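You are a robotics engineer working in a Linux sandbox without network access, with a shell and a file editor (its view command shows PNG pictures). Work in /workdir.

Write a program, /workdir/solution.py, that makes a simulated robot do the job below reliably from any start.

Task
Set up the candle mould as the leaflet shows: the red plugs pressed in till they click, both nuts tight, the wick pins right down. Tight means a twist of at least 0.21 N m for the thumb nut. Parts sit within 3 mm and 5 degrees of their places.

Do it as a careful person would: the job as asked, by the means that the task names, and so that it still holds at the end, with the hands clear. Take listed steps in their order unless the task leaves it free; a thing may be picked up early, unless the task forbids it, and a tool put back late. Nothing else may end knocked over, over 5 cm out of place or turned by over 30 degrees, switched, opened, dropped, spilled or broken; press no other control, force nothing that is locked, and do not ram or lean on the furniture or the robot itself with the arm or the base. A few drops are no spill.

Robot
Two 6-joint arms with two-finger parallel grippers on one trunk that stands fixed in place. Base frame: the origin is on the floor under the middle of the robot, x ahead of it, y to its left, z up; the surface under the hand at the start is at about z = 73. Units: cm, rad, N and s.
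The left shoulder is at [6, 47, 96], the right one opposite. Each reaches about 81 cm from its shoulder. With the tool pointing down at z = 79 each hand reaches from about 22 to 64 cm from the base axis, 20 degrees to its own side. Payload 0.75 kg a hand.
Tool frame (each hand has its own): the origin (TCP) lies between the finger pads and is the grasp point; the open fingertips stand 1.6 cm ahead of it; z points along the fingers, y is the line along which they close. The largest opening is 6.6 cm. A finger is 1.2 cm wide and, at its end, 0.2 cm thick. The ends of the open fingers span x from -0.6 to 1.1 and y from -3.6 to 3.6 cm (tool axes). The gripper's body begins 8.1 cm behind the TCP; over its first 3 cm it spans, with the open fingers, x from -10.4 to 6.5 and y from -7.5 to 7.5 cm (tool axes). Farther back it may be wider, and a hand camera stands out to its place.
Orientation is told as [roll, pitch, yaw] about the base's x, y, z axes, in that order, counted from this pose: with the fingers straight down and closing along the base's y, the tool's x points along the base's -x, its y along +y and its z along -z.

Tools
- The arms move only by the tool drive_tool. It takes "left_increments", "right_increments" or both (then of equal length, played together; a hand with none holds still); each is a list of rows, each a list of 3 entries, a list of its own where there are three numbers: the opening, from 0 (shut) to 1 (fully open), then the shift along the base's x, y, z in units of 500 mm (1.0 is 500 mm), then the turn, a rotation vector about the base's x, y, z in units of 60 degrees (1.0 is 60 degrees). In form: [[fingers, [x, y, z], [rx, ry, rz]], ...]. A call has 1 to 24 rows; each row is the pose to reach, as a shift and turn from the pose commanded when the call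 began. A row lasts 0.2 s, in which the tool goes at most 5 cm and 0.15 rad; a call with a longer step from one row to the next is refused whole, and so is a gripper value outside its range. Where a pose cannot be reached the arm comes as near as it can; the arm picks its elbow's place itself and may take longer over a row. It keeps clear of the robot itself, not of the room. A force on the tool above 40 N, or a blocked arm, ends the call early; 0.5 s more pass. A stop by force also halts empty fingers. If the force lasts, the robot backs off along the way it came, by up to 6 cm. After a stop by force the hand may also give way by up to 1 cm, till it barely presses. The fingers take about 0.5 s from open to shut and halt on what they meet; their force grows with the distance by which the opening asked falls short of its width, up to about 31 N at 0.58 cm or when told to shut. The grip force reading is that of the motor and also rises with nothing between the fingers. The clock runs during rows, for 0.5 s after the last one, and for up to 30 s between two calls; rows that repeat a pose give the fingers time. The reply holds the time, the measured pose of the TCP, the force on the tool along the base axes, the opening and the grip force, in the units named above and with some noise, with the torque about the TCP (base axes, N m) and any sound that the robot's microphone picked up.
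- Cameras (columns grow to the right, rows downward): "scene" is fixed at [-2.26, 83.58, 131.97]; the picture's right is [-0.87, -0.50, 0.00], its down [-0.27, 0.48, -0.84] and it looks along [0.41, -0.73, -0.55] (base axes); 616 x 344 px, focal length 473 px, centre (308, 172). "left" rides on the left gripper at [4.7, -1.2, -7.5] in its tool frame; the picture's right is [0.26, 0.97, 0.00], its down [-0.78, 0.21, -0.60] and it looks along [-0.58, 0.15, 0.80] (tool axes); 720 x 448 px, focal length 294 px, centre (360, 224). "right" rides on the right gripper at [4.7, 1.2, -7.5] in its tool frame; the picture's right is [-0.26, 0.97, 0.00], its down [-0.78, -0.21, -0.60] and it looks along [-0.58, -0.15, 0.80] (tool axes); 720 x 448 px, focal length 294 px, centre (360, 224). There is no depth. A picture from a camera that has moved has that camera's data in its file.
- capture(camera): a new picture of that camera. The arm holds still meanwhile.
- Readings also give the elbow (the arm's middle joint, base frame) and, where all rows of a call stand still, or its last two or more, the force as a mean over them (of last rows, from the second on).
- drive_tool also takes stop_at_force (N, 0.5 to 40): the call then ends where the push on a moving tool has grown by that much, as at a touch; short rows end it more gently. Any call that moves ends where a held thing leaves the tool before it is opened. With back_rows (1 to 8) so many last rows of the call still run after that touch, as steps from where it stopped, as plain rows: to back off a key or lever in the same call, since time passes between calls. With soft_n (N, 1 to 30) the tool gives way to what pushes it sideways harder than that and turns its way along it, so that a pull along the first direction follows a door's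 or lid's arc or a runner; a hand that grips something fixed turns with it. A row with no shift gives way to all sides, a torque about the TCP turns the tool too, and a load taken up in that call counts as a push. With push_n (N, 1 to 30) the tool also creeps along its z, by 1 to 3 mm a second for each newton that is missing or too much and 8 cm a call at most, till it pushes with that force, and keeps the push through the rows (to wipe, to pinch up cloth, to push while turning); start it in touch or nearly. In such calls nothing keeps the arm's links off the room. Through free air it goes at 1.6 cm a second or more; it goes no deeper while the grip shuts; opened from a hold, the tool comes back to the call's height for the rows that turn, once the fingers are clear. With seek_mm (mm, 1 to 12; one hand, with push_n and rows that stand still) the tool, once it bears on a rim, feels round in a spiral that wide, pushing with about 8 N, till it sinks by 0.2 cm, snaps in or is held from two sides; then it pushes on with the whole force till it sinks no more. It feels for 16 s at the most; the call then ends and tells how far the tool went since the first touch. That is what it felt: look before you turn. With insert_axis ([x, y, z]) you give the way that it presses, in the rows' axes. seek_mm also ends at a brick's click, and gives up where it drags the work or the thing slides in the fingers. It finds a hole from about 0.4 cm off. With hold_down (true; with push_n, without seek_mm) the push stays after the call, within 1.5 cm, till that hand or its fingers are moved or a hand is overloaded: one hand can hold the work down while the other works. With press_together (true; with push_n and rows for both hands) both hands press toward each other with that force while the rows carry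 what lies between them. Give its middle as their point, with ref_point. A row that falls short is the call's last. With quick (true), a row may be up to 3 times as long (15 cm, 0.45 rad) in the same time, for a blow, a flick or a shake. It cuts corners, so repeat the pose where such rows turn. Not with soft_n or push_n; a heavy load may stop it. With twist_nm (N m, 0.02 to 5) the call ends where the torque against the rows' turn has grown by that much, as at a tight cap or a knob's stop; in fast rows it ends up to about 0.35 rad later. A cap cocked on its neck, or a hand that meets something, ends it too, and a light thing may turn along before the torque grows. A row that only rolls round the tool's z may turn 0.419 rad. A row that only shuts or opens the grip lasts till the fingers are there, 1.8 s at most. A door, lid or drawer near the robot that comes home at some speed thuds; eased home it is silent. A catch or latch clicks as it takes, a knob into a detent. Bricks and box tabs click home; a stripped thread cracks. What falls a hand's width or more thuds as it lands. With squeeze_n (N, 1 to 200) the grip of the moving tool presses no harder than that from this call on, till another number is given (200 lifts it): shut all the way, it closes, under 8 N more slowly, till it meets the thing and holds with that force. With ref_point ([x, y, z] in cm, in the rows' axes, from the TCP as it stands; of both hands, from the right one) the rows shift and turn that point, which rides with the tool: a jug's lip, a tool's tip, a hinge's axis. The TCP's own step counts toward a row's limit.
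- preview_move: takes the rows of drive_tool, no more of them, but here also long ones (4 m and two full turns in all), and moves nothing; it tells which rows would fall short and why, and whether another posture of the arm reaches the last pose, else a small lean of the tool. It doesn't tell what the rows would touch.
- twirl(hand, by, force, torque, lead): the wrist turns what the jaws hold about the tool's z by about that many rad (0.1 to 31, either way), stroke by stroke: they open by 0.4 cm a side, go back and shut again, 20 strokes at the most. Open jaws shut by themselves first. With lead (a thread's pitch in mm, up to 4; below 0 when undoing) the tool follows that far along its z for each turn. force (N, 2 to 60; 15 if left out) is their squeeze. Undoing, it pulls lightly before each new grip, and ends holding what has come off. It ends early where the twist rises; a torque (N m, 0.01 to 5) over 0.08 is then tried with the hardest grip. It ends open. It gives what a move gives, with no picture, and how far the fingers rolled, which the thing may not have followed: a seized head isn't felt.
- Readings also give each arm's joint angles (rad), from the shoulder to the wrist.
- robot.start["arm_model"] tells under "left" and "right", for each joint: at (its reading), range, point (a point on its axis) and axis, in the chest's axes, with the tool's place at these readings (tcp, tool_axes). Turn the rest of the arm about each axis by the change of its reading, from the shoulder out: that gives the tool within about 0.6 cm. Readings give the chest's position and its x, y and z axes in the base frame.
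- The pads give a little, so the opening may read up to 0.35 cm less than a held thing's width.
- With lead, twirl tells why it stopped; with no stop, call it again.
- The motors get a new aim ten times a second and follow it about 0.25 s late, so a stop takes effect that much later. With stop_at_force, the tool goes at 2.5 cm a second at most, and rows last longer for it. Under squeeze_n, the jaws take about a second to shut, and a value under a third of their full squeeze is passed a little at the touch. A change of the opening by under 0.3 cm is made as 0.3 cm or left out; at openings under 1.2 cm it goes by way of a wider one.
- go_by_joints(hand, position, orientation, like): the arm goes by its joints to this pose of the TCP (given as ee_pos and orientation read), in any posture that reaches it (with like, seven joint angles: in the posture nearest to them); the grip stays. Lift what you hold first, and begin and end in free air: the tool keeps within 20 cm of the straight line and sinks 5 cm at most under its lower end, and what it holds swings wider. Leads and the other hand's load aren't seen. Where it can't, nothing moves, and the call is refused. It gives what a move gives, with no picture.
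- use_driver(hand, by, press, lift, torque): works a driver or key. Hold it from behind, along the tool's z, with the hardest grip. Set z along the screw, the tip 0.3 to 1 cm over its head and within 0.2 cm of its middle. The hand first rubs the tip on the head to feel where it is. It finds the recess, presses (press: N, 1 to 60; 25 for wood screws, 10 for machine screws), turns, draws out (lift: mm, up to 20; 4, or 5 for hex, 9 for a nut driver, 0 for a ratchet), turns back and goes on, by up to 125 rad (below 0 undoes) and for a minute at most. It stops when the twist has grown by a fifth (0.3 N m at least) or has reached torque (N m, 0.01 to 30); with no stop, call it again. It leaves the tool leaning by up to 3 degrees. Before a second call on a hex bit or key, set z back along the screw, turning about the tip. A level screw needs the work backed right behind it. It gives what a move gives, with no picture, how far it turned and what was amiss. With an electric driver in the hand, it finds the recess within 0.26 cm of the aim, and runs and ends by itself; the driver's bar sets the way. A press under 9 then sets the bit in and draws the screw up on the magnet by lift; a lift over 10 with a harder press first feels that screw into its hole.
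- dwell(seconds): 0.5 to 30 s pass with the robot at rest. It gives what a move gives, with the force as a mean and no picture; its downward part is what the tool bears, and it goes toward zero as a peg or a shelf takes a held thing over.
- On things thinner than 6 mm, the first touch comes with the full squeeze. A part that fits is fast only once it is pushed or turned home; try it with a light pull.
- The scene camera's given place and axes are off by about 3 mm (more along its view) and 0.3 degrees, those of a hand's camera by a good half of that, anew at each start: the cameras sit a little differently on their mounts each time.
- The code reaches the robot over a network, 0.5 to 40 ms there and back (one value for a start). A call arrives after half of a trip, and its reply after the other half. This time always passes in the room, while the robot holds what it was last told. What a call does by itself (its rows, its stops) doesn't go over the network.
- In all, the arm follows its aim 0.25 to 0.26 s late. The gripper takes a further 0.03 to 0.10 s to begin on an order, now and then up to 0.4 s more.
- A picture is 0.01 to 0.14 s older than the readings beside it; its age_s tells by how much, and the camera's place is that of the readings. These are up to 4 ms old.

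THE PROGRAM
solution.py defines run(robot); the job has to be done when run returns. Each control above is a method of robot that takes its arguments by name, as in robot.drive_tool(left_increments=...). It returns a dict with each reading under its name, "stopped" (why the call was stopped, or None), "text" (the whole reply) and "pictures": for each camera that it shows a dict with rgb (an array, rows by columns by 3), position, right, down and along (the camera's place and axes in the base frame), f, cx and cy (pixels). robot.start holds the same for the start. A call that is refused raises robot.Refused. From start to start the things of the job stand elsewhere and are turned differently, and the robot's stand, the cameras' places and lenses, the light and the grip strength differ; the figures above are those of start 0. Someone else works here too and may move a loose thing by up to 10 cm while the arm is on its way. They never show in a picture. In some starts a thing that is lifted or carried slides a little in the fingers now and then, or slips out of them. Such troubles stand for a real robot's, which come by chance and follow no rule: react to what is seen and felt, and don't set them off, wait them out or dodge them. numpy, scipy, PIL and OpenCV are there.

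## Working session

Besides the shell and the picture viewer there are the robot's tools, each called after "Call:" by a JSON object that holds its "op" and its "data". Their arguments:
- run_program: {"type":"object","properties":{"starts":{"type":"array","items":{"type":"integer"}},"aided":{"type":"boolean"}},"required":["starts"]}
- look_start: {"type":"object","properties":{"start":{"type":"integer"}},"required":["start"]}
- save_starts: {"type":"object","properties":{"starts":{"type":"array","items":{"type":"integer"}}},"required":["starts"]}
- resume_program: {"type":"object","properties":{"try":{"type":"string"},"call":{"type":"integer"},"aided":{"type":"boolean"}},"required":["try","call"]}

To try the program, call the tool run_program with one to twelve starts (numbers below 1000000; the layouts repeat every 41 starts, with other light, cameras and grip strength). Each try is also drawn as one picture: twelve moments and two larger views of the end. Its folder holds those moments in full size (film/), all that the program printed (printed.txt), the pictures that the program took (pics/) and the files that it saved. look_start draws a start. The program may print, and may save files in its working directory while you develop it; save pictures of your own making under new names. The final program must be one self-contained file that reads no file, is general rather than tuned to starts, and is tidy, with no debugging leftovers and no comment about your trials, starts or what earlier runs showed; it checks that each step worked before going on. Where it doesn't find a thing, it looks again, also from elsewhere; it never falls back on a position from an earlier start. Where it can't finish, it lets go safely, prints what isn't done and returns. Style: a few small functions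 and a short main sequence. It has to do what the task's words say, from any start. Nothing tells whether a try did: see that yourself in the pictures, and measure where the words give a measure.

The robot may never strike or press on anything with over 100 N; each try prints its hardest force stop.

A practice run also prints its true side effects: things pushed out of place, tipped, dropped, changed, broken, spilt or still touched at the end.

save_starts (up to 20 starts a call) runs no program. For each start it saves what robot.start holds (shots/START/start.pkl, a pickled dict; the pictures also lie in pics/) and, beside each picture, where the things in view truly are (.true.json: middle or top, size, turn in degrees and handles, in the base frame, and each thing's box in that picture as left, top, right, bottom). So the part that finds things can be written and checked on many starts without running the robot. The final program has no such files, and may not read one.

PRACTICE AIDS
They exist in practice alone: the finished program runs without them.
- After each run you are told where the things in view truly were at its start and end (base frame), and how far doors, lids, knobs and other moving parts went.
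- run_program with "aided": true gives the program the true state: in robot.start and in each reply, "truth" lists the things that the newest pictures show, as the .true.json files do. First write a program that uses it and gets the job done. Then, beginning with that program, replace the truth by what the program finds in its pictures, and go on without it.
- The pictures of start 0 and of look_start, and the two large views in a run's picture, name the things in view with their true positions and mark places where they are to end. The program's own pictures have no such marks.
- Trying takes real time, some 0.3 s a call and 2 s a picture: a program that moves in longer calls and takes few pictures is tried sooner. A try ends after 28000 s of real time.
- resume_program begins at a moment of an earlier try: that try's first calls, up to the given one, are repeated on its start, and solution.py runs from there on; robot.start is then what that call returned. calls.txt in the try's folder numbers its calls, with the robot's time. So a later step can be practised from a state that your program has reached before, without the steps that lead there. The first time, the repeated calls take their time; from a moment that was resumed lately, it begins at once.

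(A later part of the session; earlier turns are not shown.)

```bash
cd /workdir; cat src/e_plan.py src/f_job.py
```

```text
# ---------------------------------------------------------------- planning

BACK = pose((0, 0, -5))
HOVER = 1.9                 # how high a part is held over its place
EASY, HARD = 1.4, 2.6       # costs of a carry


@dataclass(frozen=True)
class Hold:
    """A way to hold a part: the arm, the grip and the lean of the fingers."""
    arm: Arm
    grip: Grip
    tilt: float

    def tool(self):
        """The tool's pose in the part's frame."""
        return pose(self.grip.point + UP * 0.52 * abs(np.sin(self.tilt))) @ pointing(self.grip.yaw, self.tilt) @ pose(-TIP)

    def cost(self):
        return self.grip.cost + 0.4 * self.tilt ** 2 + 0.3 * (self.tilt < 0)


def rise(kind, T):
    """How far a part at T has to rise to come free."""
    return max(0, (kind.mouth if on_mould(T) else BLOCK_TOP * (kind is PINS)) - T[2, 3])


def stance(hold, kind, T, solids, turns):
    """The cost and the pose, turned as suits the hold best, in which a part at T can be gripped, let go and lifted."""
    arm, best = hold.arm, (np.inf, None)
    outward = bearing(arm.geometry.root(), T[:3, 3])
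    yaws = [(0, heading(T) + half) for half in (0, np.pi)] if kind.long else [(abs(t) / 100, outward + t * DEG) for t in turns]
    for cost, yaw in sorted(yaws):
        if cost > best[0]:
            break
        turned = flat(*T[:3, 3], yaw)
        tool = turned @ hold.tool()
        poses = [tool, tool @ BACK] + [pose(UP * z) @ tool for z in np.linspace(1, rise(kind, T) + HOVER, 3)]
        joints = list(takewhile(lambda q: q is not None, (arm.geometry.joints(P, 1 if on_mould(T) else 0.45) for P in poses)))
        if len(joints) < len(poses) or arm.gaps(joints[0], solids, hold.grip.span, False).min() < 0.12:
            continue
        gap = min(arm.gaps(q, solids, hold.grip.span, False).min() for q in joints[1:])
        _, _, elbow, _, wrist, _ = np.min(joints, 0)
        cost += 2 * max(0, 1.2 - gap) + 2 * max(0, 0.85 - elbow) + max(0, 0.6 - wrist)
        if gap > 0.2 and cost < best[0]:
            best = cost, turned
    return best[0] + hold.cost(), best[1]


@dataclass
class Carry:
    """A part, the way it is held, and its poses where it is taken and where it is left."""
    cost: float
    part: Part
    hold: Hold
    start: np.ndarray
    end: np.ndarray


def cheapest(part, starts, ends):
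    """The best carry between two tables of stances, or None."""
    carries = [Carry(starts[h][0] + ends[h][0], part, h, starts[h][1], ends[h][1]) for h in starts if h in ends]
    return min(carries, key=lambda c: c.cost, default=None)


def lowest_cost(table):
    return min((cost for cost, _ in table.values()), default=np.inf)


class Planner(Bench):
    """Chooses the next carry: to a part's place, on the way there, or out of the way."""

    def holds(self, kind, grips, tilts):
        return [Hold(arm, grip, t * DEG) for arm in self.arms for grip in grips for t in tilts if t <= kind.lean]

    def stances(self, kind, T, *skip, extra=(), holds=None, turns=range(-120, 121, 12)):
        """The holds that work for a part at T, each with its cost and the part's pose for it."""
        solids = np.vstack([TABLE, self.solids(*skip), *extra])
        holds = holds or self.holds(kind, kind.grips, (-30, -15, 0, 10, 20, 28, 35, 42, 50, 58, 66))
        table = {hold: stance(hold, kind, T, solids, turns) for hold in holds if hold not in self.failed}
        return {hold: entry for hold, entry in table.items() if entry[1] is not None}

    def tight_stances(self, part, *skip):
        """The best few of a closer search, for a part that is hard to get at."""
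        holds = self.holds(part.kind, part.kind.tight_grips, range(-30, 76, 5))
        table = self.stances(part.kind, part.pose, part, *skip, holds=holds, turns=range(-180, 180, 3))
        return dict(sorted(table.items(), key=lambda item: item[1][0])[:8])

    def loose(self, *kinds):
        parts = [p for p in self.parts if p.kind in kinds and not p.home]
        return sorted(parts, key=lambda p: distances(p.pose[None, :3, 3], BASE.faces[:1])[0])

    def open_spots(self, kind):
        """The places still to be filled, beginning at the end away from the parts."""
        filled = [p.pose[1, 3] for p in self.parts if p.kind is kind and p.home]
        side = np.sign(sum(p.pose[1, 3] for p in self.parts if p.kind is kind and not on_mould(p.pose)))
        return sorted((y for y in kind.spots if all(abs(y - f) > 1 for f in filled)), key=lambda y: y * side)

    def stations(self, part, near):
        """Free places where a part can wait, the nearest to a point first."""
        if part.kind is PINS:
            taken = [p.pose[1, 3] for p in self.parts if p.kind is PINS and on_mould(p.pose)]
            places = [flat(0, y, PINS.seat) for y in HOLES if all(abs(y - t) > 1 for t in taken)]
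        else:
            solids, (low, high), margin = self.solids(part), self.work_area, 10 * part.kind.long
            places = [flat(x, y) for x in np.arange(low[0], 7, 2) for y in np.arange(low[1] + margin, high[1] - margin, 2)
                      if abs(y) > 21 + margin or x < -10]
            places = (T for T in sorted(places, key=lambda T: norm(T[:2, 3] - near))
                      if distances(apply(T, part.kind.skin), solids).min() > 2)
        tried = [part.pose]
        for T in places:
            if len(tried) < 16 and all(norm((T - U)[:2, 3]) > 4.5 for U in tried):
                tried.append(T)
                yield T

    def shelve(self, part, near, next_cost):
        """A carry that takes a part to a station; next_cost tells what the step after that would cost."""
        starts = self.stances(part.kind, part.pose, part) or self.tight_stances(part)
        best, lowest = None, np.inf
        for T in self.stations(part, near) if starts else ():
            carry = cheapest(part, starts, self.stances(part.kind, T, part, holds=starts))
            cost = carry.cost + next_cost(T) if carry else np.inf
            if cost < lowest:
                best, lowest = carry, cost
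            if lowest < lowest_cost(starts) + 2 * EASY:
                break
        return best

    def make_room(self, kind, T, works):
        """A carry that takes away a loose part in the way at T; works tells whether doing without some is enough."""
        def gap(part):
            return distances(T[None, :3, 3], part.kind.shape.placed(part.pose)).min()

        blockers = sorted((p for p in self.loose(*KINDS[:-1]) if 0 < gap(p) + (p.pose is not T) < 15), key=gap)
        if not blockers or not works(*blockers):
            return None
        for part in blockers[::-1]:
            if works(*(p for p in blockers if p is not part)):
                blockers.remove(part)
        for part in blockers:
            away = (part.pose - T)[:2, 3]
            carry = self.shelve(part, T[:2, 3] + 25 * away / norm(away), lambda U: self.later(part, U) + 9 * (norm((U - T)[:2, 3]) < 18))
            if carry:
                return carry
        return None

    def free(self, part, near, next_cost):
        """A carry that shelves a part, or one that makes room to do so."""
        return self.shelve(part, near, next_cost) or self.make_room(
            part.kind, part.pose, lambda *skip: self.stances(part.kind, part.pose, part, *skip) or self.tight_stances(part, *skip))

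    def toward(self, kind, y):
        """The next carry toward filling this place."""
        seat, loose = flat(0, y, kind.seat), self.loose(kind)
        misplaced = [p for p in loose if norm((p.pose - seat)[:2, 3]) < 1]
        ends = self.stances(kind, seat, *misplaced)

        def direct(part, T):
            return cheapest(part, self.stances(kind, T, part, holds=ends), ends)

        if not ends:
            carry = self.make_room(kind, seat, lambda *skip: self.stances(kind, seat, *misplaced, *skip))
        else:
            carries = []
            for part in misplaced or loose:
                carries.append(direct(part, part.pose))
                if carries[-1] and carries[-1].cost < (np.inf if part.waiting else EASY):
                    return carries[-1]
            carry = min(filter(None, carries), key=lambda c: c.cost, default=None)
            if not carry or carry.cost > HARD:
                middle = np.mean([arm.geometry.root()[:2, 3] for arm in self.arms], 0) + (29, 0)
                detours = (self.free(p, middle, lambda T: getattr(direct(p, T), "cost", np.inf)) for p in misplaced or loose)
                carry = next(filter(None, detours), carry)
        if carry is None:
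            raise Trouble(f"there is no way to bring a {kind.name} to its place")
        return carry

    def later(self, part, T):
        """What it would cost to take a part from T when its turn has come."""
        earlier = KINDS[:KINDS.index(part.kind) + (not part.kind.long)]
        mould = [k.shape.placed(flat(0, y, k.seat)) for k in earlier for y in k.spots]
        return lowest_cost(self.stances(part.kind, T, part, *self.loose(*earlier), extra=mould))

    def rescue(self, part):
        """A carry that takes a part away from where the growing mould would shut it in, or None."""
        cost = self.later(part, part.pose)
        if part.waiting or cost < EASY or cost < lowest_cost(self.stances(part.kind, part.pose, part)) + 0.8 < np.inf:
            return None
        return self.free(part, (-14, part.pose[1, 3]), lambda T: self.later(part, T))


# ---------------------------------------------------------------- handling

NUT_DOWN = 13.73     # the height of a tight nut's foot
SPIRAL = [(0, 0), (0, 0), (0.12, 0), (-0.12, 0), (0, 0.12), (0, -0.12), (0.17, 0.17), (-0.17, -0.17), (0.17, -0.17), (-0.17, 0.17)]


class Lost(Trouble):
    """A part is not where it was thought to be."""


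class Hands(Planner):
    def pick(self, carry):
        part, hold, arm, kind = carry.part, carry.hold, carry.hold.arm, carry.part.kind
        self.park(self.other(arm))
        arm.opening = hold.grip.span
        self.travel(arm, arm.geometry.joints(carry.start @ hold.tool() @ BACK))
        found = fit([self.look(arm)], kind.shape, carry.start, standing(kind, 0.2), [self.solids(part)])
        print("  pick", kind.name, carry.start[:3, 3].round(1), arm.side, "tilt", round(hold.tilt / DEG), hold.grip.point[1], "hd", round(heading(carry.start) / DEG), "moved", offset(inv(carry.start) @ found.pose)[:3].round(2), round(found.match, 2), found.count, "to", carry.end[:3, 3].round(1), "hd", round(heading(carry.end) / DEG), "cost", round(carry.cost, 1), "t", arm.reply["time_s"])  #D
        if found.match < 0.45:
            self.parts.remove(part)
            raise Lost(f"a {kind.name} is not where it was", part.pose[:3, 3])
        part.pose = found.pose
        arm.settle(part.pose @ hold.tool(), [TIP], 0.15)
        arm.close(kind.squeeze)
        arm.held, arm.hold, arm.grip = part, hold, inv(arm.tool()) @ part.pose
        print("    width", arm.width, arm.reply[arm.side + "_finger_force"], "off", (apply(arm.grip, hold.grip.point) - TIP).round(2))  #D
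        arm.grip[1, 3] -= apply(arm.grip, hold.grip.point)[1]
        arm.glide(pose(UP * (rise(kind, part.pose) + HOVER)) @ arm.tool())

    def bring(self, arm, T):
        self.travel(arm, arm.geometry.joints(T @ inv(arm.grip)))

    def let_go(self, arm):
        part, arm.held = arm.held, None
        part.pose = arm.tool() @ arm.grip
        arm.opening = arm.hold.grip.span
        arm.press(TIP, 0)
        arm.glide(arm.tool() @ BACK)

    def regard(self, arm, helped=()):
        """Measures how the held part sits in the fingers, where it may have slid."""
        kind = arm.held.kind
        views = [self.look(arm), *helped]
        tool = views[0].camera @ inv(arm.lens)
        give = max(0, 1 - (arm.width + 0.1) / kind.width) * (kind is PLUGS)
        squash = np.diag([1 + give / 6, 1 - give, 1, 1])
        fits = []
        for slide in (0.12, 0.7):
            doubt = carried(spread([slide, 0.04, slide], np.array([1, 12 * slide, 1]) * DEG), inv(arm.grip) @ pose(TIP))
            fits.append(fit(views, kind.shape, tool @ arm.grip @ squash, doubt, [self.solids()]))
        found = fits[int(fits[1].match > fits[0].match + 0.1)]
        u, _, vt = np.linalg.svd((found.pose @ inv(squash))[:3, :3])
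        found.pose[:3, :3] = u @ vt
        change = offset(inv(tool @ arm.grip) @ found.pose)  #D
        print("    in hand", (change[:3] * 10).round(1), (change[3:] / DEG).round(1), [round(float(f.match), 2) for f in fits], found.count, "base", [(round(float(v.found.match), 2), v.found.count) for v in views], ((tool - arm.tool())[:3, 3] * 10).round(1))  #D
        if found.match > 0.45:
            arm.grip = inv(tool) @ found.pose
        if getattr(self.robot, "truth", None): self.robot.tell(self, arm, tool @ arm.grip)  #D
        return found

    def helper_view(self, arm, target):
        """A view of a point from the other arm's camera; none if that can't get there."""
        helper = self.other(arm)
        outward = np.arctan2(*(target - helper.geometry.root()[:3, 3])[1::-1])
        q = next(self.viewpoints(helper, target, outward, 45 * DEG, 24), None)
        if q is None:
            return []
        self.travel(helper, q)
        return [self.look(helper)]

    def report(self, arm, tag, T):  #D
        P = arm.tool() @ arm.grip  #D
        print("     ", tag, (P[:3, 3] - T[:3, 3] * (1, 1, 0)).round(2), (swing(inv(T) @ P) / DEG).round(1), arm.reply.get(arm.side + "_mean force", arm.reply[arm.side + "_contact_force"]), arm.width, arm.heard)  #D

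    def insert(self, arm, T):
        """Lowers the held part into its place at T and presses it home."""
        kind = arm.held.kind
        feet = [(0, y, 0) for y in POSTS] if kind.long else [(0, 0, 0)]

        def at(z, x=0, y=0):
            return pose((x, y, z - T[2, 3])) @ T @ inv(arm.grip)

        self.bring(arm, at(kind.mouth + HOVER) @ arm.grip)
        arm.heard = ""
        for x, y in SPIRAL:
            self.regard(arm, self.helper_view(arm, T[:3, 3] * (1, 1, 0) + UP * kind.mouth) if kind is PINS else ())
            arm.settle(at(kind.mouth + 0.3, x, y), apply(arm.grip, feet), kind.care)
            arm.glide(at(kind.mouth - 0.8, x, y), pace=0.35)
            self.report(arm, "probe", T)  #D
            if apply(arm.tool() @ arm.grip, feet)[:, 2].max() < kind.mouth - 0.3:
                break
            arm.glide(at(kind.mouth + 1))
        else:
            raise Trouble(f"a {kind.name} does not go into its place")
        arm.glide(at(kind.seat), pace=0.8)
        self.report(arm, "down", T)  #D
        for extra in (0, 4, 8):
            arm.press(arm.grip[:3, 3], kind.push + extra)
            self.report(arm, kind.push + extra, T)  #D
            if arm.heard or kind is not PLUGS and (arm.tool() @ arm.grip)[2, 3] < kind.seat + 0.15:
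                break

    def set_down(self, arm, T):
        self.bring(arm, pose(UP * HOVER) @ T)
        self.regard(arm)
        arm.settle(pose(UP * 0.2) @ T @ inv(arm.grip), [TIP], 0.2)
        arm.glide(pose(-UP * 0.2) @ T @ inv(arm.grip), pace=0.4)

    def check(self, arm, part, T):
        found = fit([self.look(arm)], part.kind.shape, T, spread([0.15, 0.15, 0.2], [1.5 * DEG] * 2, 0.01), [self.solids(part)])
        print("    check", (offset(inv(T) @ found.pose)[:3] * 10).round(1), (offset(inv(T) @ found.pose)[3:] / DEG).round(1), round(found.match, 2), found.count)  #D
        if getattr(self.robot, "truth", None): self.robot.tell(self, None, T, part.kind)  #D
        part.pose = T

    def move(self, carry):
        arm = carry.hold.arm
        self.pick(carry)
        (self.insert if on_mould(carry.end) else self.set_down)(arm, carry.end)
        self.let_go(arm)
        self.check(arm, carry.part, carry.end)

    def stroke(self, hold, nut):
        """The joint angles of the longest clockwise stroke that a hold can give a nut."""
        arm, solids, halves = hold.arm, np.vstack([TABLE, self.solids(nut)]), []
        outward = np.arctan2(*(nut.pose - arm.geometry.root())[1::-1, 3])
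        for way in (1, -1):
            yaws = outward + way * np.arange(3, 140, 6) * DEG
            path = (arm.geometry.joints(flat(*nut.pose[:2, 3], NUT_DOWN, yaw) @ hold.tool(), 1) for yaw in yaws)
            halves.append(list(takewhile(lambda q: q is not None and arm.gaps(q, solids, hold.grip.span).min() > 0.3, path)))
        return halves[0][::-1] + halves[1]

    def straddle(self, nut):
        """Brings open fingers around a nut on its post; returns the hold and its stroke."""
        grips = [(Grip((-TIP[0], 0, 0.5), 5.2), 0)] + [(Grip((0, 0, 0.5), 5.2), t * DEG) for t in (10, 20, 28, 35, 42)]
        solids = np.vstack([TABLE, self.solids(nut)])
        entries = {Hold(arm, *grip): None for arm in self.arms for grip in grips}
        entries = {hold: stance(hold, NUTS, flat(*nut.pose[:2, 3], NUT_DOWN), 0, solids)[1] for hold in entries}
        strokes = {hold: self.stroke(hold, nut) for hold in entries if entries[hold] is not None}
        hold = max(strokes, key=lambda h: len(strokes[h]) * (1 - 0.5 * h.tilt))
        arm, path = hold.arm, strokes[hold]
        print("  screw", arm.side, round(hold.tilt / DEG), len(path) * 6, {(h.arm.side[0], round(h.tilt / DEG)): len(p) * 6 for h, p in strokes.items() if p})  #D
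        middle = entries[hold] @ hold.tool()
        self.park(self.other(arm))
        arm.opening = hold.grip.span
        self.travel(arm, arm.geometry.joints(middle @ BACK))
        arm.settle(middle, [TIP], 0.2)
        return hold, path


class Job(Hands):
    def fill(self, kind, y):
        for _ in range(6):
            carry = self.toward(kind, y)
            try:
                self.move(carry)
            except Lost as lost:
                self.search(lost.args[1])
                continue
            carry.part.waiting = True
            if carry.part.kind is kind and norm(carry.end[:3, 3] - (0, y, kind.seat)) < 0.1:
                carry.part.home = True
                return
        raise Trouble(f"a {kind.name} is not in its place")

    def step(self, kind):
        for part in self.loose(TUBES, PANS, BARS, NUTS) if kind in (PLUGS, TUBES) else ():
            for _ in range(3):
                carry = self.rescue(part)
                if carry is None:
                    break
                self.move(carry)
                carry.part.waiting = True
        for y in self.open_spots(kind):
            self.fill(kind, y)
```

```bash
cd /workdir; cat solution.py; echo ------; cat dev/harness.py; echo ------; cat dev/sol_pipeline.py; echo -----; cat dev/plan.py; cat dev/lg.py; nproc; free -g
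```

```text
import os
for v in ('OMP_NUM_THREADS','OPENBLAS_NUM_THREADS'): os.environ[v]='1'
import sys; sys.path.insert(0,'/workdir/dev')
from core import *
from harness import *
cv2.setNumThreads(1)
def screw(j,r,nut,plan):
    hold,path=j.straddle(nut); arm=hold.arm
    def here(): return int(np.argmin(norm(path-arm.q,axis=1)))
    def go(m):
        k=here(); arm.follow(path[m:k+1][::-1] if k>=m else path[k:m+1],3.85)
    for turns,squeeze,twist,pace in plan:
        left=int(turns*60); print('   plan',turns,squeeze,twist,pace)
        while left>0:
            n=min(left,len(path)-1); m=(len(path)-1-n)//2
            go(m); arm.close(squeeze); left-=n
            try: arm.follow(path[m:m+n+1],pace,twist_nm=twist); tag='turned'
            except Stopped: left=0; tag='STOP after %d'%((here()-m)*6)
            r.nut(j,arm,nut,hold,tag,True); print('         ',[(t['name'][:6],t['centre'][2],t['tilt']) for t in r.truth if t['name'] in('wick bar','pouring pan')])
            arm.open(hold.grip.span)
    go(len(path)//2); arm.glide(arm.tool()@BACK); nut.pose=flat(0,nut.pose[1,3],NUT_DOWN); j.check(arm,nut,nut.pose)
def run(robot):
    r=Rec(robot); so=sys.stdout; sys.stdout=open('log.txt','w',buffering=1)
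    j=restore('018_start12','bar',r)
    try:
        j.step(NUTS); save(j,'on')
        A,B=sorted([p for p in j.parts if p.kind is NUTS],key=lambda p:-p.pose[1,3])
        screw(j,r,A,[(5,15,.15,3.85)]); save(j,'A')
        screw(j,r,B,[(8,15,.15,3.85),(.5,200,.25,1)]); save(j,'B')
        screw(j,r,A,[(3,200,.15,2),(.5,200,.25,1),(.2,200,.25,1)]); save(j,'A2')
        screw(j,r,B,[(.5,200,.25,1),(.2,200,.25,1),(.3,200,.3,1)]); save(j,'nut')
        try: j.step(PINS)
        except Trouble as e: print('TROUBLE',e); save(j,'trouble'); return
        save(j,'pin')
    except Trouble as e:
        print('TROUBLE',e); print('TROUBLE',e,file=so); save(j,'trouble')
    finally: sys.stdout=so
------
import pickle,cv2,time,numpy as np
np.set_printoptions(precision=2,suppress=True,linewidth=200)
def pack(r):
    r=dict(r)
    if r.get('pictures'): r['pictures']={k:dict(p,rgb=cv2.imencode('.png',p['rgb'],[cv2.IMWRITE_PNG_COMPRESSION,1])[1]) for k,p in r['pictures'].items()}
    return r
def unpack(r):
    r=dict(r)
    if r.get('pictures'): r['pictures']={k:dict(p,rgb=cv2.imdecode(p['rgb'],1)) for k,p in r['pictures'].items()}
    return r
import os,core
def now():
    open('tick','w').write('x'); return os.stat('tick').st_mtime
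class Rec:
    """records all calls"""
    def __init__(s,robot,n=0):
        s.robot=robot; s.start=robot.start; s.Refused=robot.Refused; s.f=open('calls.pkl','wb'); s.n=n; s.t={}; s.last=now(); s.truth=s.start.get('truth')
        pickle.dump(('start',{},pack(s.start)),s.f)
    def nut(s,j,arm,nut,hold,tag,truth=False):
        P=arm.tool()@np.linalg.inv(hold.tool()); r=arm.reply; h=arm.side
        print('     ',tag,r['time_s'],(P[:3,3]-(0,nut.pose[1,3],13.73)).round(2),round(core.heading(P)/core.DEG),'F',r[h+'_contact_force'],'T',r[h+'_ft_torque'],arm.width,r[h+'_finger_force'],arm.heard,end=' ')
        if truth and s.truth:
            s.capture(camera=h); print([(t['centre'],t['yaw']) for t in s.truth if t['name']=='thumb nut' and t['centre'][2]>76],end='')
        print()
    def tell(s,j,arm,P,kind=None):
        kind=kind or arm.held.kind; name,h={'plug':('rubber plug',1.2),'tube':('mould tube',4.25),'pan':('pouring pan',.7),'bar':('wick bar',.6),'nut':('thumb nut',.75),'pin':('wick pin',6.5)}[kind.name]
        a=j.arms[0]; o=(a.mount[:3,3]-a.geometry.root()[:3,3]); o=np.array([round((o[0]-.2)/5)*5+.2,round(o[1]/5)*5,73])
        c=core.apply(P,(0,0,h)); t=[x for x in s.truth if x['name']==name]
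        if not t: return
        x=min(t,key=lambda x:np.linalg.norm(np.array(x['centre'])-o-c)); print('         true-est',((np.array(x['centre'])-o-c)*10).round(1),x['yaw'],x['tilt'])
    def __getattr__(s,name):
        def call(**k):
            t=now(); a=s.t.setdefault('cpu',[0,0]); a[1]+=t-s.last; r=getattr(s.robot,name)(**k); s.n+=1; a=s.t.setdefault(name,[0,0]); a[0]+=1; s.last=now(); a[1]+=s.last-t
            if r.get('truth'): s.truth=r['truth']
            pickle.dump((name,k,pack(r)),s.f); s.f.flush(); return r
        return call
def calls(run):
    f=open(f'/workdir/runs/{run}/calls.pkl','rb'); L=[]
    while True:
        try: L.append(pickle.load(f))
        except EOFError: return L
class End(BaseException): pass
class Replay:
    class Refused(Exception): pass
    def __init__(s,run,n=0):
        s.L=calls(run); s.start=unpack(s.L[0][2]); s.n=n; s.k=0; s.truth=None
    def __getattr__(s,name):
        def call(**k):
            s.k+=1; s.n+=1
            if s.k>=len(s.L) or s.L[s.k][0]!=name: raise End(f'{s.k} {name}')
            r=unpack(s.L[s.k][2]); s.truth=r.get('truth') or s.truth; return r
        return call
import io,core
NAMES=['PLUGS','TUBES','PANS','BARS','NUTS','PINS']
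class P(pickle.Pickler):
    def persistent_id(s,o):
        if isinstance(o,(Rec,Replay)): return 'robot'
        if isinstance(o,core.Kind): return NAMES[core.KINDS.index(o)]
def save(job,name):
    P(open(f'state_{name}.pkl','wb')).dump((job,job.robot.n)); print('== checkpoint',name,'call',job.robot.n,'t',max(a.reply['time_s'] for a in job.arms),{k:(v[0],round(v[1])) for k,v in job.robot.t.items()})
def restore(run,name,robot):
    class U(pickle.Unpickler):
        def persistent_load(s,i): return robot if i=='robot' else getattr(core,i)
    job,n=U(open(f'/workdir/runs/{run}/state_{name}.pkl','rb')).load(); robot.n=n; return job
def extra(r): return [l for l in r['text'].split('\n') if not l.startswith(('left_','right_','time','chest'))]
------
import os
for v in ('OMP_NUM_THREADS','OPENBLAS_NUM_THREADS'): os.environ[v]='1'
import sys; sys.path.insert(0,'/workdir/dev')
from core import *
from harness import *
cv2.setNumThreads(1)
def run(robot):
    r=Rec(robot); so=sys.stdout; sys.stdout=open('log.txt','w',buffering=1)
    try:
        j=Job(r); j.explore(); save(j,'explored')
        for k in KINDS[:4]:
            j.step(k); save(j,k.name)
    except Trouble as e:
        print('TROUBLE',e); print('TROUBLE',e,file=so); save(j,'trouble')
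    finally: sys.stdout=so
-----
"""offline planner test on all layouts"""
from core import *
import pickle,json,sys,time
LEAF=json.load(open('leaf.json'))
HID={3:[(PLUGS,-19.4,30.6),(PLUGS,-19.1,20.3),(PANS,-15,1)],15:[(PLUGS,-19.5,25),(PANS,-17.5,0)],20:[(PLUGS,-19.5,25)]}
def world(i,seed=0):
    s=pickle.load(open(f'../shots/{i}/start.pkl','rb'))
    class R: start=s
    j=Job(R); t=json.load(open(f'../shots/{i}/pics/000_scene.true.json'))['things']
    seen={}
    for c in ('scene','left','right'):
        for x in json.load(open(f'../shots/{i}/pics/000_{c}.true.json'))['things']: seen[x['name'],tuple(x['centre'])]=x
    t=list(seen.values())
    pins=[x['centre'] for x in t if x['name']=='wick pin']; bx=pins[0][0]-8; by=max(p[1] for p in pins)+19.4
    by=round(by/5)*5
    rng=np.random.default_rng(seed+i)
    for a in j.arms:
        side=np.sign(a.mount[1,3]); a.geometry.shoulder=pose((-bx,-by,-73))@a.mount; a.geometry.errors[:6]=rng.normal(0,1.8*DEG,6)*(seed>0)
        a.q=joints_for(pose((23, -4 * side, 8)) @ pointing(-0.2 * side, 0))
    j.fixtures=np.vstack([BASE.faces,STAND@pose((bx,by,73)),BLOCK.placed(flat(8,-24.5)),LEAFLET.placed(flat(*LEAF[str(i)][:2],0,LEAF[str(i)][2]))])
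    K={'rubber plug':PLUGS,'mould tube':TUBES,'pouring pan':PANS,'wick bar':BARS,'thumb nut':NUTS}
    for x in t:
        if x['name'] in K:
            k=K[x['name']]; j.parts.append(Part(k,flat(x['centre'][0]-bx,x['centre'][1]-by,0,(x['yaw']-90)*DEG*k.long)))
    for n in range(4): j.parts.append(Part(PINS,flat(8,-19.4-3.4*n,.5)))
    for k,x,y in HID.get(i,[]):
        if all(p.kind is not k or norm(p.pose[:2,3]-(x,y))>1 for p in j.parts): j.parts.append(Part(k,flat(x,y)))
    for k in KINDS:
        while len([p for p in j.parts if p.kind is k])<len(k.spots):
            n=len(j.parts); j.parts.append(Part(k,flat(-5-(n-14)*5,(-38 if k is TUBES else 40)))); print('   (made up',k.name,')')
    P=[p.pose[:2,3] for p in j.parts]; j.work_area=np.min(P,0),np.max(P,0)
    return j,(round(bx),by)
def go(i,seed=0):
    j,b=world(i,seed); log=[]; t0=time.time()
    def at(a,T): a.q=a.goal=a.geometry.joints(T)
    def trav(a,q,what):
        if q is None: log.append('!NOIK'+what); return
        p=a.route(q,j.obstacles(a),4 if a.held else 13)
        if p is None: log.append('!NOROUTE'+what)
        a.q=a.goal=q
    def move(c):
        a=c.hold.arm; k=c.part.kind; o=j.other(a); side=np.sign(o.mount[1,3]); rest=joints_for(pose((23,-4*side,8))@pointing(-.2*side,0))
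        if abs(o.q-rest).max()>.05: trav(o,rest,'park')
        G=c.hold.tool(); a.width=c.hold.grip.span; trav(a,a.geometry.joints(c.start@G@BACK),'pick'); a.held=c.part; a.grip=inv(G); a.width=k.width
        at(a,pose(UP*(rise(k,c.start)+HOVER))@c.start@G); trav(a,a.geometry.joints(pose(UP*(rise(k,c.end)+HOVER))@c.end@G),'bring')
        if k is PINS:
            target=c.end[:3,3]*(1,1,0)+UP*k.mouth; q=next(j.viewpoints(o,target,np.arctan2(*(target-o.geometry.root()[:3,3])[1::-1]),45*DEG,24),None); trav(o,q,'helper')
        a.held=None; a.width=c.hold.grip.span; c.part.pose=c.end; at(a,c.end@G@BACK)
        log.append('%s%s%d%s(%.1f)'%(k.name[:2],a.side[0].upper(),round(c.hold.tilt/DEG),('s%d'%c.hold.grip.point[1] if c.hold.grip.point[1] else '')+'T'*(c.hold.grip not in k.grips)+('' if on_mould(c.end) else '->%d,%d'%tuple(c.end[:2,3])),c.cost))
    j.move=move
    try:
        for k in KINDS: j.step(k)
    except Trouble as e: log.append('FAIL '+str(e))
    print(i,b,'%.0fs'%(time.time()-t0),' '.join(log),flush=True)
if __name__=='__main__':
    for i in eval(sys.argv[1]): go(i,int(sys.argv[2]) if len(sys.argv)>2 else 0)
import sys
from harness import *
L=calls(sys.argv[1]); a=int(sys.argv[2]) if len(sys.argv)>2 else 1; b=int(sys.argv[3]) if len(sys.argv)>3 else 10**6
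for n,(name,k,r) in list(enumerate(L))[a:b]:
    if name=='capture': print(n,name,k); continue
    s='left' if 'left_increments' in k or k.get('hand')=='left' else 'right'
    rows=k.get(s+'_increments')
    print(n,name[:5],s[0],r['time_s'],len(rows) if rows else '',(np.array(rows[-1][1])*50).round(2) if rows else '',r[s+'_ee_pos'],r[s+'_orientation'],r.get(s+'_mean force',r[s+'_contact_force']),r[s+'_grip_width'],r[s+'_finger_force'],{a:b for a,b in k.items() if 'incr' not in a},[e for e in extra(r) if 'joints allow' not in e])
2
               total        used        free      shared  buff/cache   available
Mem:               3           0           3           0           0           3
Swap:              0           0           0
```

```bash
cd /workdir; ls runs | tail -30; cat runs/023_start12/log.txt | cut -c1-260
```

```text
010_start5
011_start8
012_start8
013_start8
014_start8
015_start0
015_start12
015_start3
015_start8
016_start0
016_start1
016_start19
016_start2
016_start3
016_start8
016_start9
017_start0
017_start1
017_start2
018_start0
018_start1
018_start12
018_start19
018_start2
018_start3
019_start3
020_start29
021_start12
022_start12
023_start12
  pick nut [-15.6  11.4   0.1] right tilt 20 0 hd 58 moved [-0.02 -0.01 -0.04] 0.89 65 to [  0.  -11.8  14.4] hd 32 cost 0.1 t 662.1
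       settle [1.6, 1.6]
    width 2.72 19.5 off [ 0.08 -0.02  0.19]
    in hand [ 0.  -0.  -0.4] [-0.   0.6 -0. ] [0.64, 0.66] 43 base [(1.0, 17)] [-0.  0.  0.]
         true-est [-0.5 -0.4  0.1] 99.0 1
       settle [1.0, 0.9]
      probe [ 0.06  0.03 14.56] [-0.1  0.   0.1] [0.5, 0.2, 0.0] 2.72 
      down [-0.01  0.04 14.52] [0.  0.2 0. ] [-1.0, -0.6, -0.5] 2.72 
      4 [ 0.03  0.03 14.44] [-0.1  0.1  0.1] [0.3, 0.6, 3.6] 2.72 
    check [ 0.2 -0.1 -0.4] [0.2 0.4 0. ] 0.8 65
         true-est [0.  0.  0.2] 99.0 0
  pick nut [15.9 27.7  0. ] left tilt 42 0 hd -20 moved [ 0.13  0.01 -0.07] 0.8 65 to [ 0.  11.8 14.4] hd -39 cost 0.9 t 698.9
       settle [0.3]
    width 2.72 19.8 off [0.48 0.   0.18]
    in hand [0.3 0.2 0.8] [ 0.  -0.6 -0.1] [0.75, 0.79] 46 base [(0.33, 3)] [-0.  0.  0.]
         true-est [-1.6  0.9  0.5] 31.0 0
       settle [3.4, 0.5]
      probe [ 0.06 -0.09 14.75] [-0.  -0.4  0. ] [2.3, -1.1, 0.2] 2.72 
      down [ 0.06 -0.09 14.73] [-0.4 -0.5  0.3] [2.5, -1.4, -0.9] 2.72 
      4 [ 0.06 -0.07 14.7 ] [-0.1 -0.5  0.1] [4.3, -3.8, 1.9] 2.72 
      8 [ 0.09 -0.06 14.41] [-0.1 -0.4  0.2] [6.9, -4.8, 2.6] 2.72 
    check [ 0.3  0.2 -0.2] [ 0.2  0.8 -0. ] 0.77 65
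         true-est [0.  0.  0.2] 29.0 0
== checkpoint on call 381 t 724.9 {'cpu': (0, 2), 'drive_tool': (32, 88), 'capture': (6, 7)}
  screw left 35 120 {('l', 20): 66, ('l', 28): 108, ('l', 35): 120, ('l', 42): 126}
       settle [1.2]
   plan 5 15 0.15 3.85
      turned 744.6 [ 0.01  0.08 -0.02] -96 F [-5.8, 2.2, -0.9] T [-0.02, -0.09, 0.06] 2.72 15.7  [([55.2, 6.8, 88.2], -74.0), ([55.2, -16.8, 88.2], 99.0)]
          [('pourin', 84.8, 0), ('wick b', 86.1, 0)]
      turned 761.8 [-0.03 -0.01 -0.01] -96 F [-2.8, 0.9, -0.6] T [0.0, -0.08, 0.09] 2.94 12.6  [([55.2, 6.8, 88.1], 173.0), ([55.2, -16.8, 88.2], 99.0)]
          [('pourin', 84.8, 0), ('wick b', 86.1, 0)]
      turned 779.2 [-0.01  0.01 -0.08] -96 F [-4.4, 3.1, -0.4] T [0.09, -0.06, 0.08] 2.72 16.4  [([55.2, 6.8, 88.1], 62.0), ([55.2, -16.8, 88.2], 99.0)]
          [('pourin', 84.8, 0), ('wick b', 86.1, 0)]
      turned 797.1 [-0.   -0.08 -0.09] -96 F [-5.1, 2.7, -1.0] T [-0.06, -0.03, 0.03] 2.94 13.0  [([55.2, 6.8, 88.0], -53.0), ([55.2, -16.8, 88.2], 99.0)]
          [('pourin', 84.8, 0), ('wick b', 86.1, 0)]
      turned 814.8 [-0.04 -0.1  -0.11] -96 F [-3.1, 1.4, -0.7] T [-0.03, -0.1, 0.1] 2.72 14.9  [([55.2, 6.8, 88.0], -164.0), ([55.2, -16.8, 88.2], 99.0)]
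          [('pourin', 84.8, 0), ('wick b', 86.1, 0)]
      turned 832.4 [-0.01 -0.09 -0.04] -96 F [-4.0, 1.6, -0.3] T [-0.05, -0.07, 0.09] 2.94 12.2  [([55.2, 6.8, 88.0], 83.0), ([55.2, -16.8, 88.2], 99.0)]
          [('pourin', 84.8, 0), ('wick b', 86.1, 0)]
      turned 852.0 [ 0.   -0.05  0.  ] -96 F [-7.8, 5.1, 1.1] T [-0.06, -0.09, 0.07] 2.74 12.8  [([55.2, 6.8, 87.9], -28.0), ([55.2, -16.8, 88.2], 99.0)]
          [('pourin', 84.8, 0), ('wick b', 86.1, 0)]
      turned 869.9 [-0.01 -0.09  0.01] -96 F [-4.2, 1.5, -0.8] T [-0.01, -0.01, 0.03] 2.94 12.8  [([55.2, 6.8, 87.9], -142.0), ([55.2, -16.8, 88.2], 99.0)]
          [('pourin', 84.8, 0), ('wick b', 86.1, 0)]
      turned 890.0 [-0.01 -0.09  0.  ] -96 F [-6.1, 3.1, -0.2] T [-0.05, -0.2, 0.08] 2.74 16.0  [([55.2, 6.8, 87.8], 106.0), ([55.2, -16.8, 88.2], 99.0)]
          [('pourin', 84.8, 0), ('wick b', 86.1, 0)]
      turned 907.4 [-0.   -0.12 -0.05] -96 F [-5.6, 3.0, -0.5] T [0.06, -0.07, 0.05] 2.94 12.3  [([55.2, 6.8, 87.8], -7.0), ([55.2, -16.8, 88.2], 99.0)]
          [('pourin', 84.8, 0), ('wick b', 86.1, 0)]
      turned 927.7 [-0.01 -0.08  0.01] -96 F [-5.6, 2.1, -0.5] T [-0.03, -0.14, 0.07] 2.74 12.6  [([55.2, 6.8, 87.8], -118.0), ([55.2, -16.8, 88.2], 99.0)]
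          [('pourin', 84.8, 0), ('wick b', 86.1, 0)]
      turned 944.8 [-0.02 -0.16 -0.01] -96 F [-4.1, 2.0, -0.2] T [0.06, -0.04, 0.1] 2.94 12.4  [([55.2, 6.8, 87.7], 128.0), ([55.2, -16.8, 88.2], 99.0)]
          [('pourin', 84.8, 0), ('wick b', 86.1, 0)]
      turned 963.6 [ 0.   -0.11 -0.02] -96 F [-8.0, 4.5, 0.4] T [0.07, -0.18, 0.08] 2.72 15.7  [([55.2, 6.8, 87.7], 16.0), ([55.2, -16.8, 88.2], 99.0)]
          [('pourin', 84.8, 0), ('wick b', 86.1, 0)]
      turned 980.7 [-0.   -0.18  0.06] -96 F [-5.1, 3.0, 0.9] T [0.08, 0.01, 0.06] 2.94 12.7  [([55.2, 6.8, 87.7], -98.0), ([55.2, -16.8, 88.2], 99.0)]
          [('pourin', 84.8, 0), ('wick b', 86.1, 0)]
      turned 998.9 [-0.   -0.22 -0.03] -96 F [-7.0, 3.2, -0.3] T [-0.06, -0.1, 0.04] 2.74 14.9  [([55.2, 6.8, 87.6], 151.0), ([55.2, -16.8, 88.2], 99.0)]
          [('pourin', 84.8, 0), ('wick b', 86.1, 0)]
      turned 1014.2 [-0.   -0.28 -0.  ] -84 F [-3.8, 0.9, 0.5] T [0.03, -0.04, 0.08] 2.72 15.6  [([55.2, 6.8, 87.6], 73.0), ([55.2, -16.8, 88.2], 99.0)]
          [('pourin', 84.8, 0), ('wick b', 86.1, 0)]
    check [ 0.6 -0.7  0.1] [0.5 0.8 0. ] 0.82 46
         true-est [0.  0.  1.2] 73.0 0
== checkpoint A call 498 t 1020.3 {'cpu': (0, 5), 'drive_tool': (132, 559), 'capture': (23, 25)}
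  screw right 10 192 {('r', 10): 192, ('r', 20): 180, ('r', 28): 180, ('r', 35): 180, ('r', 42): 180}
       settle [0.9]
   plan 8 15 0.15 3.85
      turned 1047.4 [ 0.09 -0.11  0.1 ] -61 F [-2.1, -1.6, -0.3] T [-0.04, 0.08, 0.05] 2.72 15.8  [([55.2, 6.8, 87.6], 73.0), ([55.2, -16.8, 88.1], -84.0)]
          [('pourin', 84.8, 0), ('wick b', 86.1, 0)]
      turned 1063.8 [ 0.12 -0.11 -0.01] -61 F [2.9, 0.5, 1.4] T [-0.07, 0.12, 0.08] 2.72 14.6  [([55.2, 6.8, 87.6], 73.0), ([55.2, -16.8, 88.1], 97.0)]
          [('pourin', 84.8, 0), ('wick b', 86.1, 0)]
      turned 1080.2 [ 0.09 -0.08  0.04] -61 F [-0.7, -2.0, -0.5] T [-0.06, 0.07, 0.03] 2.72 14.5  [([55.2, 6.8, 87.6], 73.0), ([55.2, -16.8, 88.0], -84.0)]
          [('pourin', 84.8, 0), ('wick b', 86.1, 0)]
      turned 1096.6 [ 0.09 -0.14 -0.2 ] -61 F [-2.2, -1.7, -0.4] T [0.09, -0.03, 0.06] 2.72 14.7  [([55.2, 6.8, 87.6], 73.0), ([55.2, -16.8, 87.9], 97.0)]
          [('pourin', 84.8, 0), ('wick b', 86.1, 0)]
      turned 1113.1 [ 0.06 -0.05 -0.16] -61 F [-1.9, -2.8, -0.8] T [0.04, -0.12, 0.03] 2.72 15.8  [([55.2, 6.8, 87.6], 73.0), ([55.2, -16.8, 87.9], -84.0)]
          [('pourin', 84.8, 0), ('wick b', 86.1, 0)]
      turned 1129.5 [ 0.09 -0.08 -0.11] -61 F [-4.5, -2.7, -0.8] T [0.13, -0.18, 0.06] 2.72 15.1  [([55.2, 6.8, 87.6], 73.0), ([55.2, -16.8, 87.8], 96.0)]
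          [('pourin', 84.8, 0), ('wick b', 86.1, 0)]
      turned 1145.9 [ 0.14 -0.17 -0.21] -62 F [-2.7, -1.9, 0.2] T [0.04, -0.13, 0.01] 2.72 14.7  [([55.2, 6.8, 87.6], 73.0), ([55.2, -16.8, 87.8], -84.0)]
          [('pourin', 84.8, 0), ('wick b', 86.1, 0)]
      turned 1162.8 [ 0.05 -0.1  -0.21] -61 F [-3.6, -2.6, -0.4] T [0.12, -0.11, 0.07] 2.72 14.7  [([55.2, 6.8, 87.6], 73.0), ([55.2, -16.8, 87.7], 96.0)]
          [('pourin', 84.8, 0), ('wick b', 86.1, 0)]
      turned 1179.2 [ 0.11 -0.13 -0.  ] -61 F [-2.5, -2.5, 0.8] T [-0.07, 0.03, 0.05] 2.72 14.4  [([55.2, 6.8, 87.6], 73.0), ([55.2, -16.8, 87.6], -84.0)]
          [('pourin', 84.8, 0), ('wick b', 86.1, 0)]
      turned 1195.7 [ 0.06 -0.1  -0.11] -61 F [-2.7, -3.0, -0.7] T [0.1, -0.13, 0.08] 2.72 14.2  [([55.2, 6.8, 87.6], 73.0), ([55.2, -16.8, 87.6], 97.0)]
          [('pourin', 84.8, 0), ('wick b', 86.1, 0)]
      turned 1213.5 [ 0.08 -0.12 -0.15] -61 F [-3.8, -2.9, 0.4] T [0.16, -0.14, 0.07] 2.72 14.2  [([55.2, 6.8, 87.6], 73.0), ([55.2, -16.8, 87.5], -84.0)]
          [('pourin', 84.8, 0), ('wick b', 86.1, 0)]
      turned 1231.0 [ 0.14 -0.23 -0.2 ] -61 F [4.1, 2.1, 4.1] T [-0.03, 0.15, 0.06] 2.72 14.9  [([55.2, 6.8, 87.6], 73.0), ([55.2, -16.8, 87.4], 96.0)]
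          [('pourin', 84.8, 0), ('wick b', 86.1, 0)]
    STOP ["right joints allow a turn about the tool's z of: [2.618, -3.316]", 'heard: pop', 'stopped in row 16 (right hand): the torque grew by the amount asked; the commanded pose is now the measured one']
      STOP after 108 1247.9 [ 0.13  0.08 -0.03] 18 F [2.7, 2.0, -0.3] T [-0.12, 0.05, 0.0] 2.72 15.5  pop [([55.2, 6.8, 87.6], 73.0), ([55.2, -16.8, 87.4], -3.0)]
          [('pourin', 84.8, 0), ('wick b', 86.1, 0)]
   plan 0.5 200 0.25 1
    STOP ["right joints allow a turn about the tool's z of: [1.396, -4.538]", 'stopped in row 6 (right hand): the held thing left the tool; the commanded pose is now the measured one']
      STOP after 174 1281.5 [ 1.37 -1.63  0.33] -52 F [2.3, 1.7, -0.4] T [-0.05, 0.01, 0.02] 0.0 23.4  pop pop [([55.2, 6.8, 87.6], 76.0), ([55.2, -16.8, 87.4], -106.0)]
          [('pourin', 84.8, 1), ('wick b', 86.1, 1)]
    check [ 0.4  0.1 -2.4] [-0.   0.5  0. ] 0.87 45
         true-est [ 0.   0.  -0.8] -106.0 0
== checkpoint B call 606 t 1287.3 {'cpu': (0, 8), 'drive_tool': (223, 1037), 'capture': (38, 40), 'go_by_joints': (2, 4)}
  screw left 35 120 {('l', 20): 66, ('l', 28): 108, ('l', 35): 120, ('l', 42): 126}
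       settle [2.6, 1.1]
   plan 3 200 0.15 2
      turned 1323.9 [-0.02 -0.18 -0.07] -95 F [-4.3, 0.2, -0.5] T [0.06, 0.06, 0.12] 2.69 33.0  [([55.2, 6.8, 87.6], -28.0), ([55.2, -16.8, 87.4], -106.0)]
          [('pourin', 84.8, 0), ('wick b', 86.1, 0)]
    STOP ["left joints allow a turn about the tool's z of: [4.189, -1.745]", 'stopped in row 6 (left hand): the torque grew by the amount asked; the commanded pose is now the measured one']
      STOP after 6 1336.3 [-0.02 -0.03 -0.06] 11 F [0.4, 2.0, -5.4] T [-0.16, -0.13, -0.06] 2.88 33.2  [([55.2, 6.8, 87.6], -34.0), ([55.2, -16.8, 87.4], -106.0)]
          [('pourin', 84.8, 0), ('wick b', 86.1, 0)]
   plan 0.5 200 0.25 1
      turned 1366.5 [ 0.03  0.16 -0.02] -95 F [-3.4, 1.9, 0.4] T [0.01, 0.04, 0.12] 2.86 32.7  [([55.2, 6.8, 87.5], -150.0), ([55.2, -16.8, 87.4], -105.0)]
          [('pourin', 84.8, 0), ('wick b', 86.1, 0)]
      turned 1391.6 [-0.1   0.16 -0.08] -71 F [-2.4, 1.1, -0.4] T [0.04, 0.01, 0.17] 2.86 32.8  [([55.2, 6.8, 87.5], 144.0), ([55.2, -16.8, 87.4], -104.0)]
          [('pourin', 84.8, 0), ('wick b', 86.1, 0)]
   plan 0.2 200 0.25 1
      turned 1416.5 [-0.11  0.14  0.01] -71 F [-3.5, 2.5, -0.4] T [-0.11, -0.17, 0.16] 2.69 27.9  [([55.2, 6.8, 87.5], 88.0), ([55.2, -16.8, 87.4], -103.0)]
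          [('pourin', 84.8, 0), ('wick b', 86.1, 0)]
    check [ 0.9 -0.4 -1.1] [ 0.8  0.6 -0. ] 0.76 44
         true-est [0.  0.  0.2] 88.0 0
== checkpoint A2 call 654 t 1423.2 {'cpu': (0, 9), 'drive_tool': (264, 1391), 'capture': (44, 47), 'go_by_joints': (3, 6)}
  screw right 10 192 {('r', 10): 192, ('r', 20): 180, ('r', 28): 180, ('r', 35): 180, ('r', 42): 180}
       settle [0.6]
   plan 0.5 200 0.25 1
    STOP ["right joints allow a turn about the tool's z of: [4.189, -1.92]", 'stopped in row 17 (right hand): the torque grew by the amount asked; the commanded pose is now the measured one']
      STOP after 30 1447.1 [-0.03  0.13 -0.1 ] 95 F [2.2, 1.6, 0.7] T [-0.09, 0.19, 0.11] 2.69 33.0  pop pop [([55.2, 6.8, 87.5], 88.0), ([55.2, -16.8, 87.4], -106.0)]
          [('pourin', 84.8, 0), ('wick b', 86.1, 0)]
   plan 0.2 200 0.25 1
    STOP ["right joints allow a turn about the tool's z of: [3.316, -2.618]", 'stopped in row 13 (right hand): the torque grew by the amount asked; the commanded pose is now the measured one']
      STOP after 18 1455.2 [-0.03  0.01 -0.04] 51 F [0.4, 1.5, -0.9] T [-0.11, -0.16, 0.14] 2.69 33.2  pop pop [([55.2, 6.8, 87.5], 88.0), ([55.2, -16.8, 87.4], -106.0)]
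          [('pourin', 84.8, 0), ('wick b', 86.1, 0)]
   plan 0.3 200 0.3 1
    STOP ["right joints allow a turn about the tool's z of: [4.014, -1.92]", 'heard: pop', 'stopped in row 3 (right hand): the torque grew by the amount asked; the commanded pose is now the measured one']
      STOP after 0 1461.2 [-0.    0.02 -0.03] 88 F [1.8, 1.6, -0.8] T [-0.11, -0.1, 0.17] 2.77 32.8  pop pop snap pop [([55.2, 6.8, 87.5], 88.0), ([55.2, -16.8, 87.4], -108.0)]
          [('pourin', 84.8, 0), ('wick b', 86.1, 0)]
    check [ 0.4  0.1 -2. ] [0.2 0.4 0. ] 0.88 46
         true-est [ 0.   0.  -0.8] -108.0 0
== checkpoint nut call 680 t 1466.5 {'cpu': (0, 10), 'drive_tool': (283, 1476), 'capture': (48, 52), 'go_by_joints': (6, 16)}
  pick pin [  8.  -29.6   0.5] right tilt 50 0 hd 48 moved [-0.04 -0.01 -0.02] 0.93 27 to [0.  7.5 2.6] hd 45 cost 1.3 t 1473.0
       settle [2.1, 1.7, 0.6]
    width 1.26 33.1 off [ 0.19 -0.07  0.23]
    in hand [ 1.5 -0.5 -0.2] [-0.1 -0.6 -0. ] [0.77, 0.77] 60 base [(0.0, 0), (0.89, 31)] [-0. -0.  0.]
         true-est [-0.2  0.6 -0.1] -93.0 1
       settle [1.8, 1.4, 1.4, 3.2, 0.8]
      probe [ 0.13 -0.03 13.01] [-0.2 -0.3  0.1] [0.3, 0.4, 0.2] 1.26 
      down [ 0.26 -0.01  2.85] [-0.3 -0.5  0.1] [0.1, 0.9, 0.6] 1.26 
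      5 [ 0.13 -0.01  2.57] [-0.2 -0.3  0.1] [-1.4, -2.1, 7.5] 1.26 
    check [ 0.3 -0.2  0. ] [ 0.3  0.7 -0. ] 1.0 8
         true-est [ 1.  0. -0.] -93.0 0
  pick pin [  8.  -19.4   0.5] right tilt 42 0 hd -2 moved [ 0.06 -0.01 -0.01] 0.86 29 to [0.  2.5 2.6] hd 30 cost 0.9 t 1523.3
       settle [1.7, 1.1]
    width 1.23 33.2 off [0.32 0.05 0.25]
    in hand [ 1.8  1.  -0.6] [ 0.6 -0.8  0. ] [0.82, 0.83] 62 base [(0.0, 0), (0.83, 16)] [-0. -0.  0.]
         true-est [-0.2  0.   0.6] -56.0 1
       settle [1.5, 0.6]
      probe [ 0.12 -0.05 13.15] [-0.2 -0.2 -0.2] [-0.4, 1.7, 0.3] 1.26 
      down [ 0.15 -0.07  2.76] [-0.3 -0.2 -0.3] [0.6, 0.3, 0.3] 1.26 
      5 [ 0.11 -0.06  2.57] [-0.1 -0.1 -0.5] [-1.2, -1.6, 8.8] 1.26 
    check [ 0.3 -0.1  0. ] [ 0.2  0.6 -0. ] 1.0 8
         true-est [ 0.  0. -0.] -56.0 0
  pick pin [  8.  -22.8   0.5] right tilt 35 0 hd -5 moved [ 0.02 -0.06 -0.  ] 0.78 29 to [ 0.  -2.5  2.6] hd 39 cost 0.5 t 1562.3
       settle [1.8, 0.2]
    width 1.26 33.4 off [0.16 0.03 0.24]
    in hand [ 1.4  1.  -0.1] [ 0.6 -0.7 -0. ] [0.78, 0.78] 66 base [(0.0, 0), (0.62, 16)] [-0. -0.  0.]
         true-est [0.1 0.5 0.5] -45.0 1
       settle [1.1, 0.5]
      probe [-0.04 -0.02 12.78] [-0.1  0.1 -0. ] [0.0, 0.5, 0.5] 1.26 
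      down [ 0.01 -0.09  2.62] [-0.3 -0.1  0.1] [0.3, 0.3, 0.9] 1.26 
      5 [-0.01 -0.05  2.59] [-0.1 -0.1  0.1] [-1.3, -1.2, 7.1] 1.26 
    check [ 0.2 -0.1  0. ] [ 0.   0.5 -0. ] 1.0 8
         true-est [ 0.  0. -0.] -45.0 0
  pick pin [  8.  -26.2   0.5] right tilt 28 0 hd 15 moved [-0.01 -0.01 -0.01] 0.85 27 to [ 0.  -7.5  2.6] hd 35 cost 0.5 t 1602.5
       settle [1.0]
    width 1.23 32.7 off [ 0.12 -0.07  0.15]
    in hand [ 1.5 -0.2  0.3] [ 0.  -0.7  0. ] [0.81, 0.82] 68 base [(0.0, 0), (0.62, 16)] [-0. -0.  0.]
         true-est [ 0.8 -0.1  0.4] -69.0 1
       settle [2.2, 1.7, 1.4, 1.2, 1.6, 1.4]
      probe [-0.06 -0.08 12.76] [ 0.   0.3 -0.3] [0.8, 1.4, 0.7] 1.26 
      down [ 0.07 -0.    2.61] [-0.   0.2 -0.3] [-0.9, -0.2, 3.8] 1.26 
      5 [0.18 0.06 2.6 ] [-0.1 -0.2 -0.1] [-0.8, 1.0, 9.8] 1.26 
    check [ 0.5 -0.   0. ] [ 0.2  1.1 -0. ] 1.0 8
         true-est [ 2.  1. -0.] -69.0 0
== checkpoint pin call 770 t 1643.3 {'cpu': (0, 17), 'drive_tool': (357, 1824), 'capture': (64, 69), 'go_by_joints': (6, 16)}
```

```bash
cd /workdir; cat runs/023_start12/printed.txt | tail -60 | cut -c1-400; ls runs/023_start12 runs/023_start12/film; ls start0 start0/pics
```

```text
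runs/023_start12:
calls.pkl
calls.txt
film
film.png
log.txt
pics
printed.txt
solution.py
state_A.pkl
state_A2.pkl
state_B.pkl
state_nut.pkl
state_on.pkl
state_pin.pkl
tick

runs/023_start12/film:
00_657s.png
01_731s.png
02_770s.png
03_858s.png
04_953s.png
05_1005s.png
06_1119s.png
07_1179s.png
08_1316s.png
09_1460s.png
10_1539s.png
11_1643s.png
start0:
pics

start0/pics:
000_left.json
000_left.png
000_right.json
000_right.png
000_scene.json
000_scene.png
```

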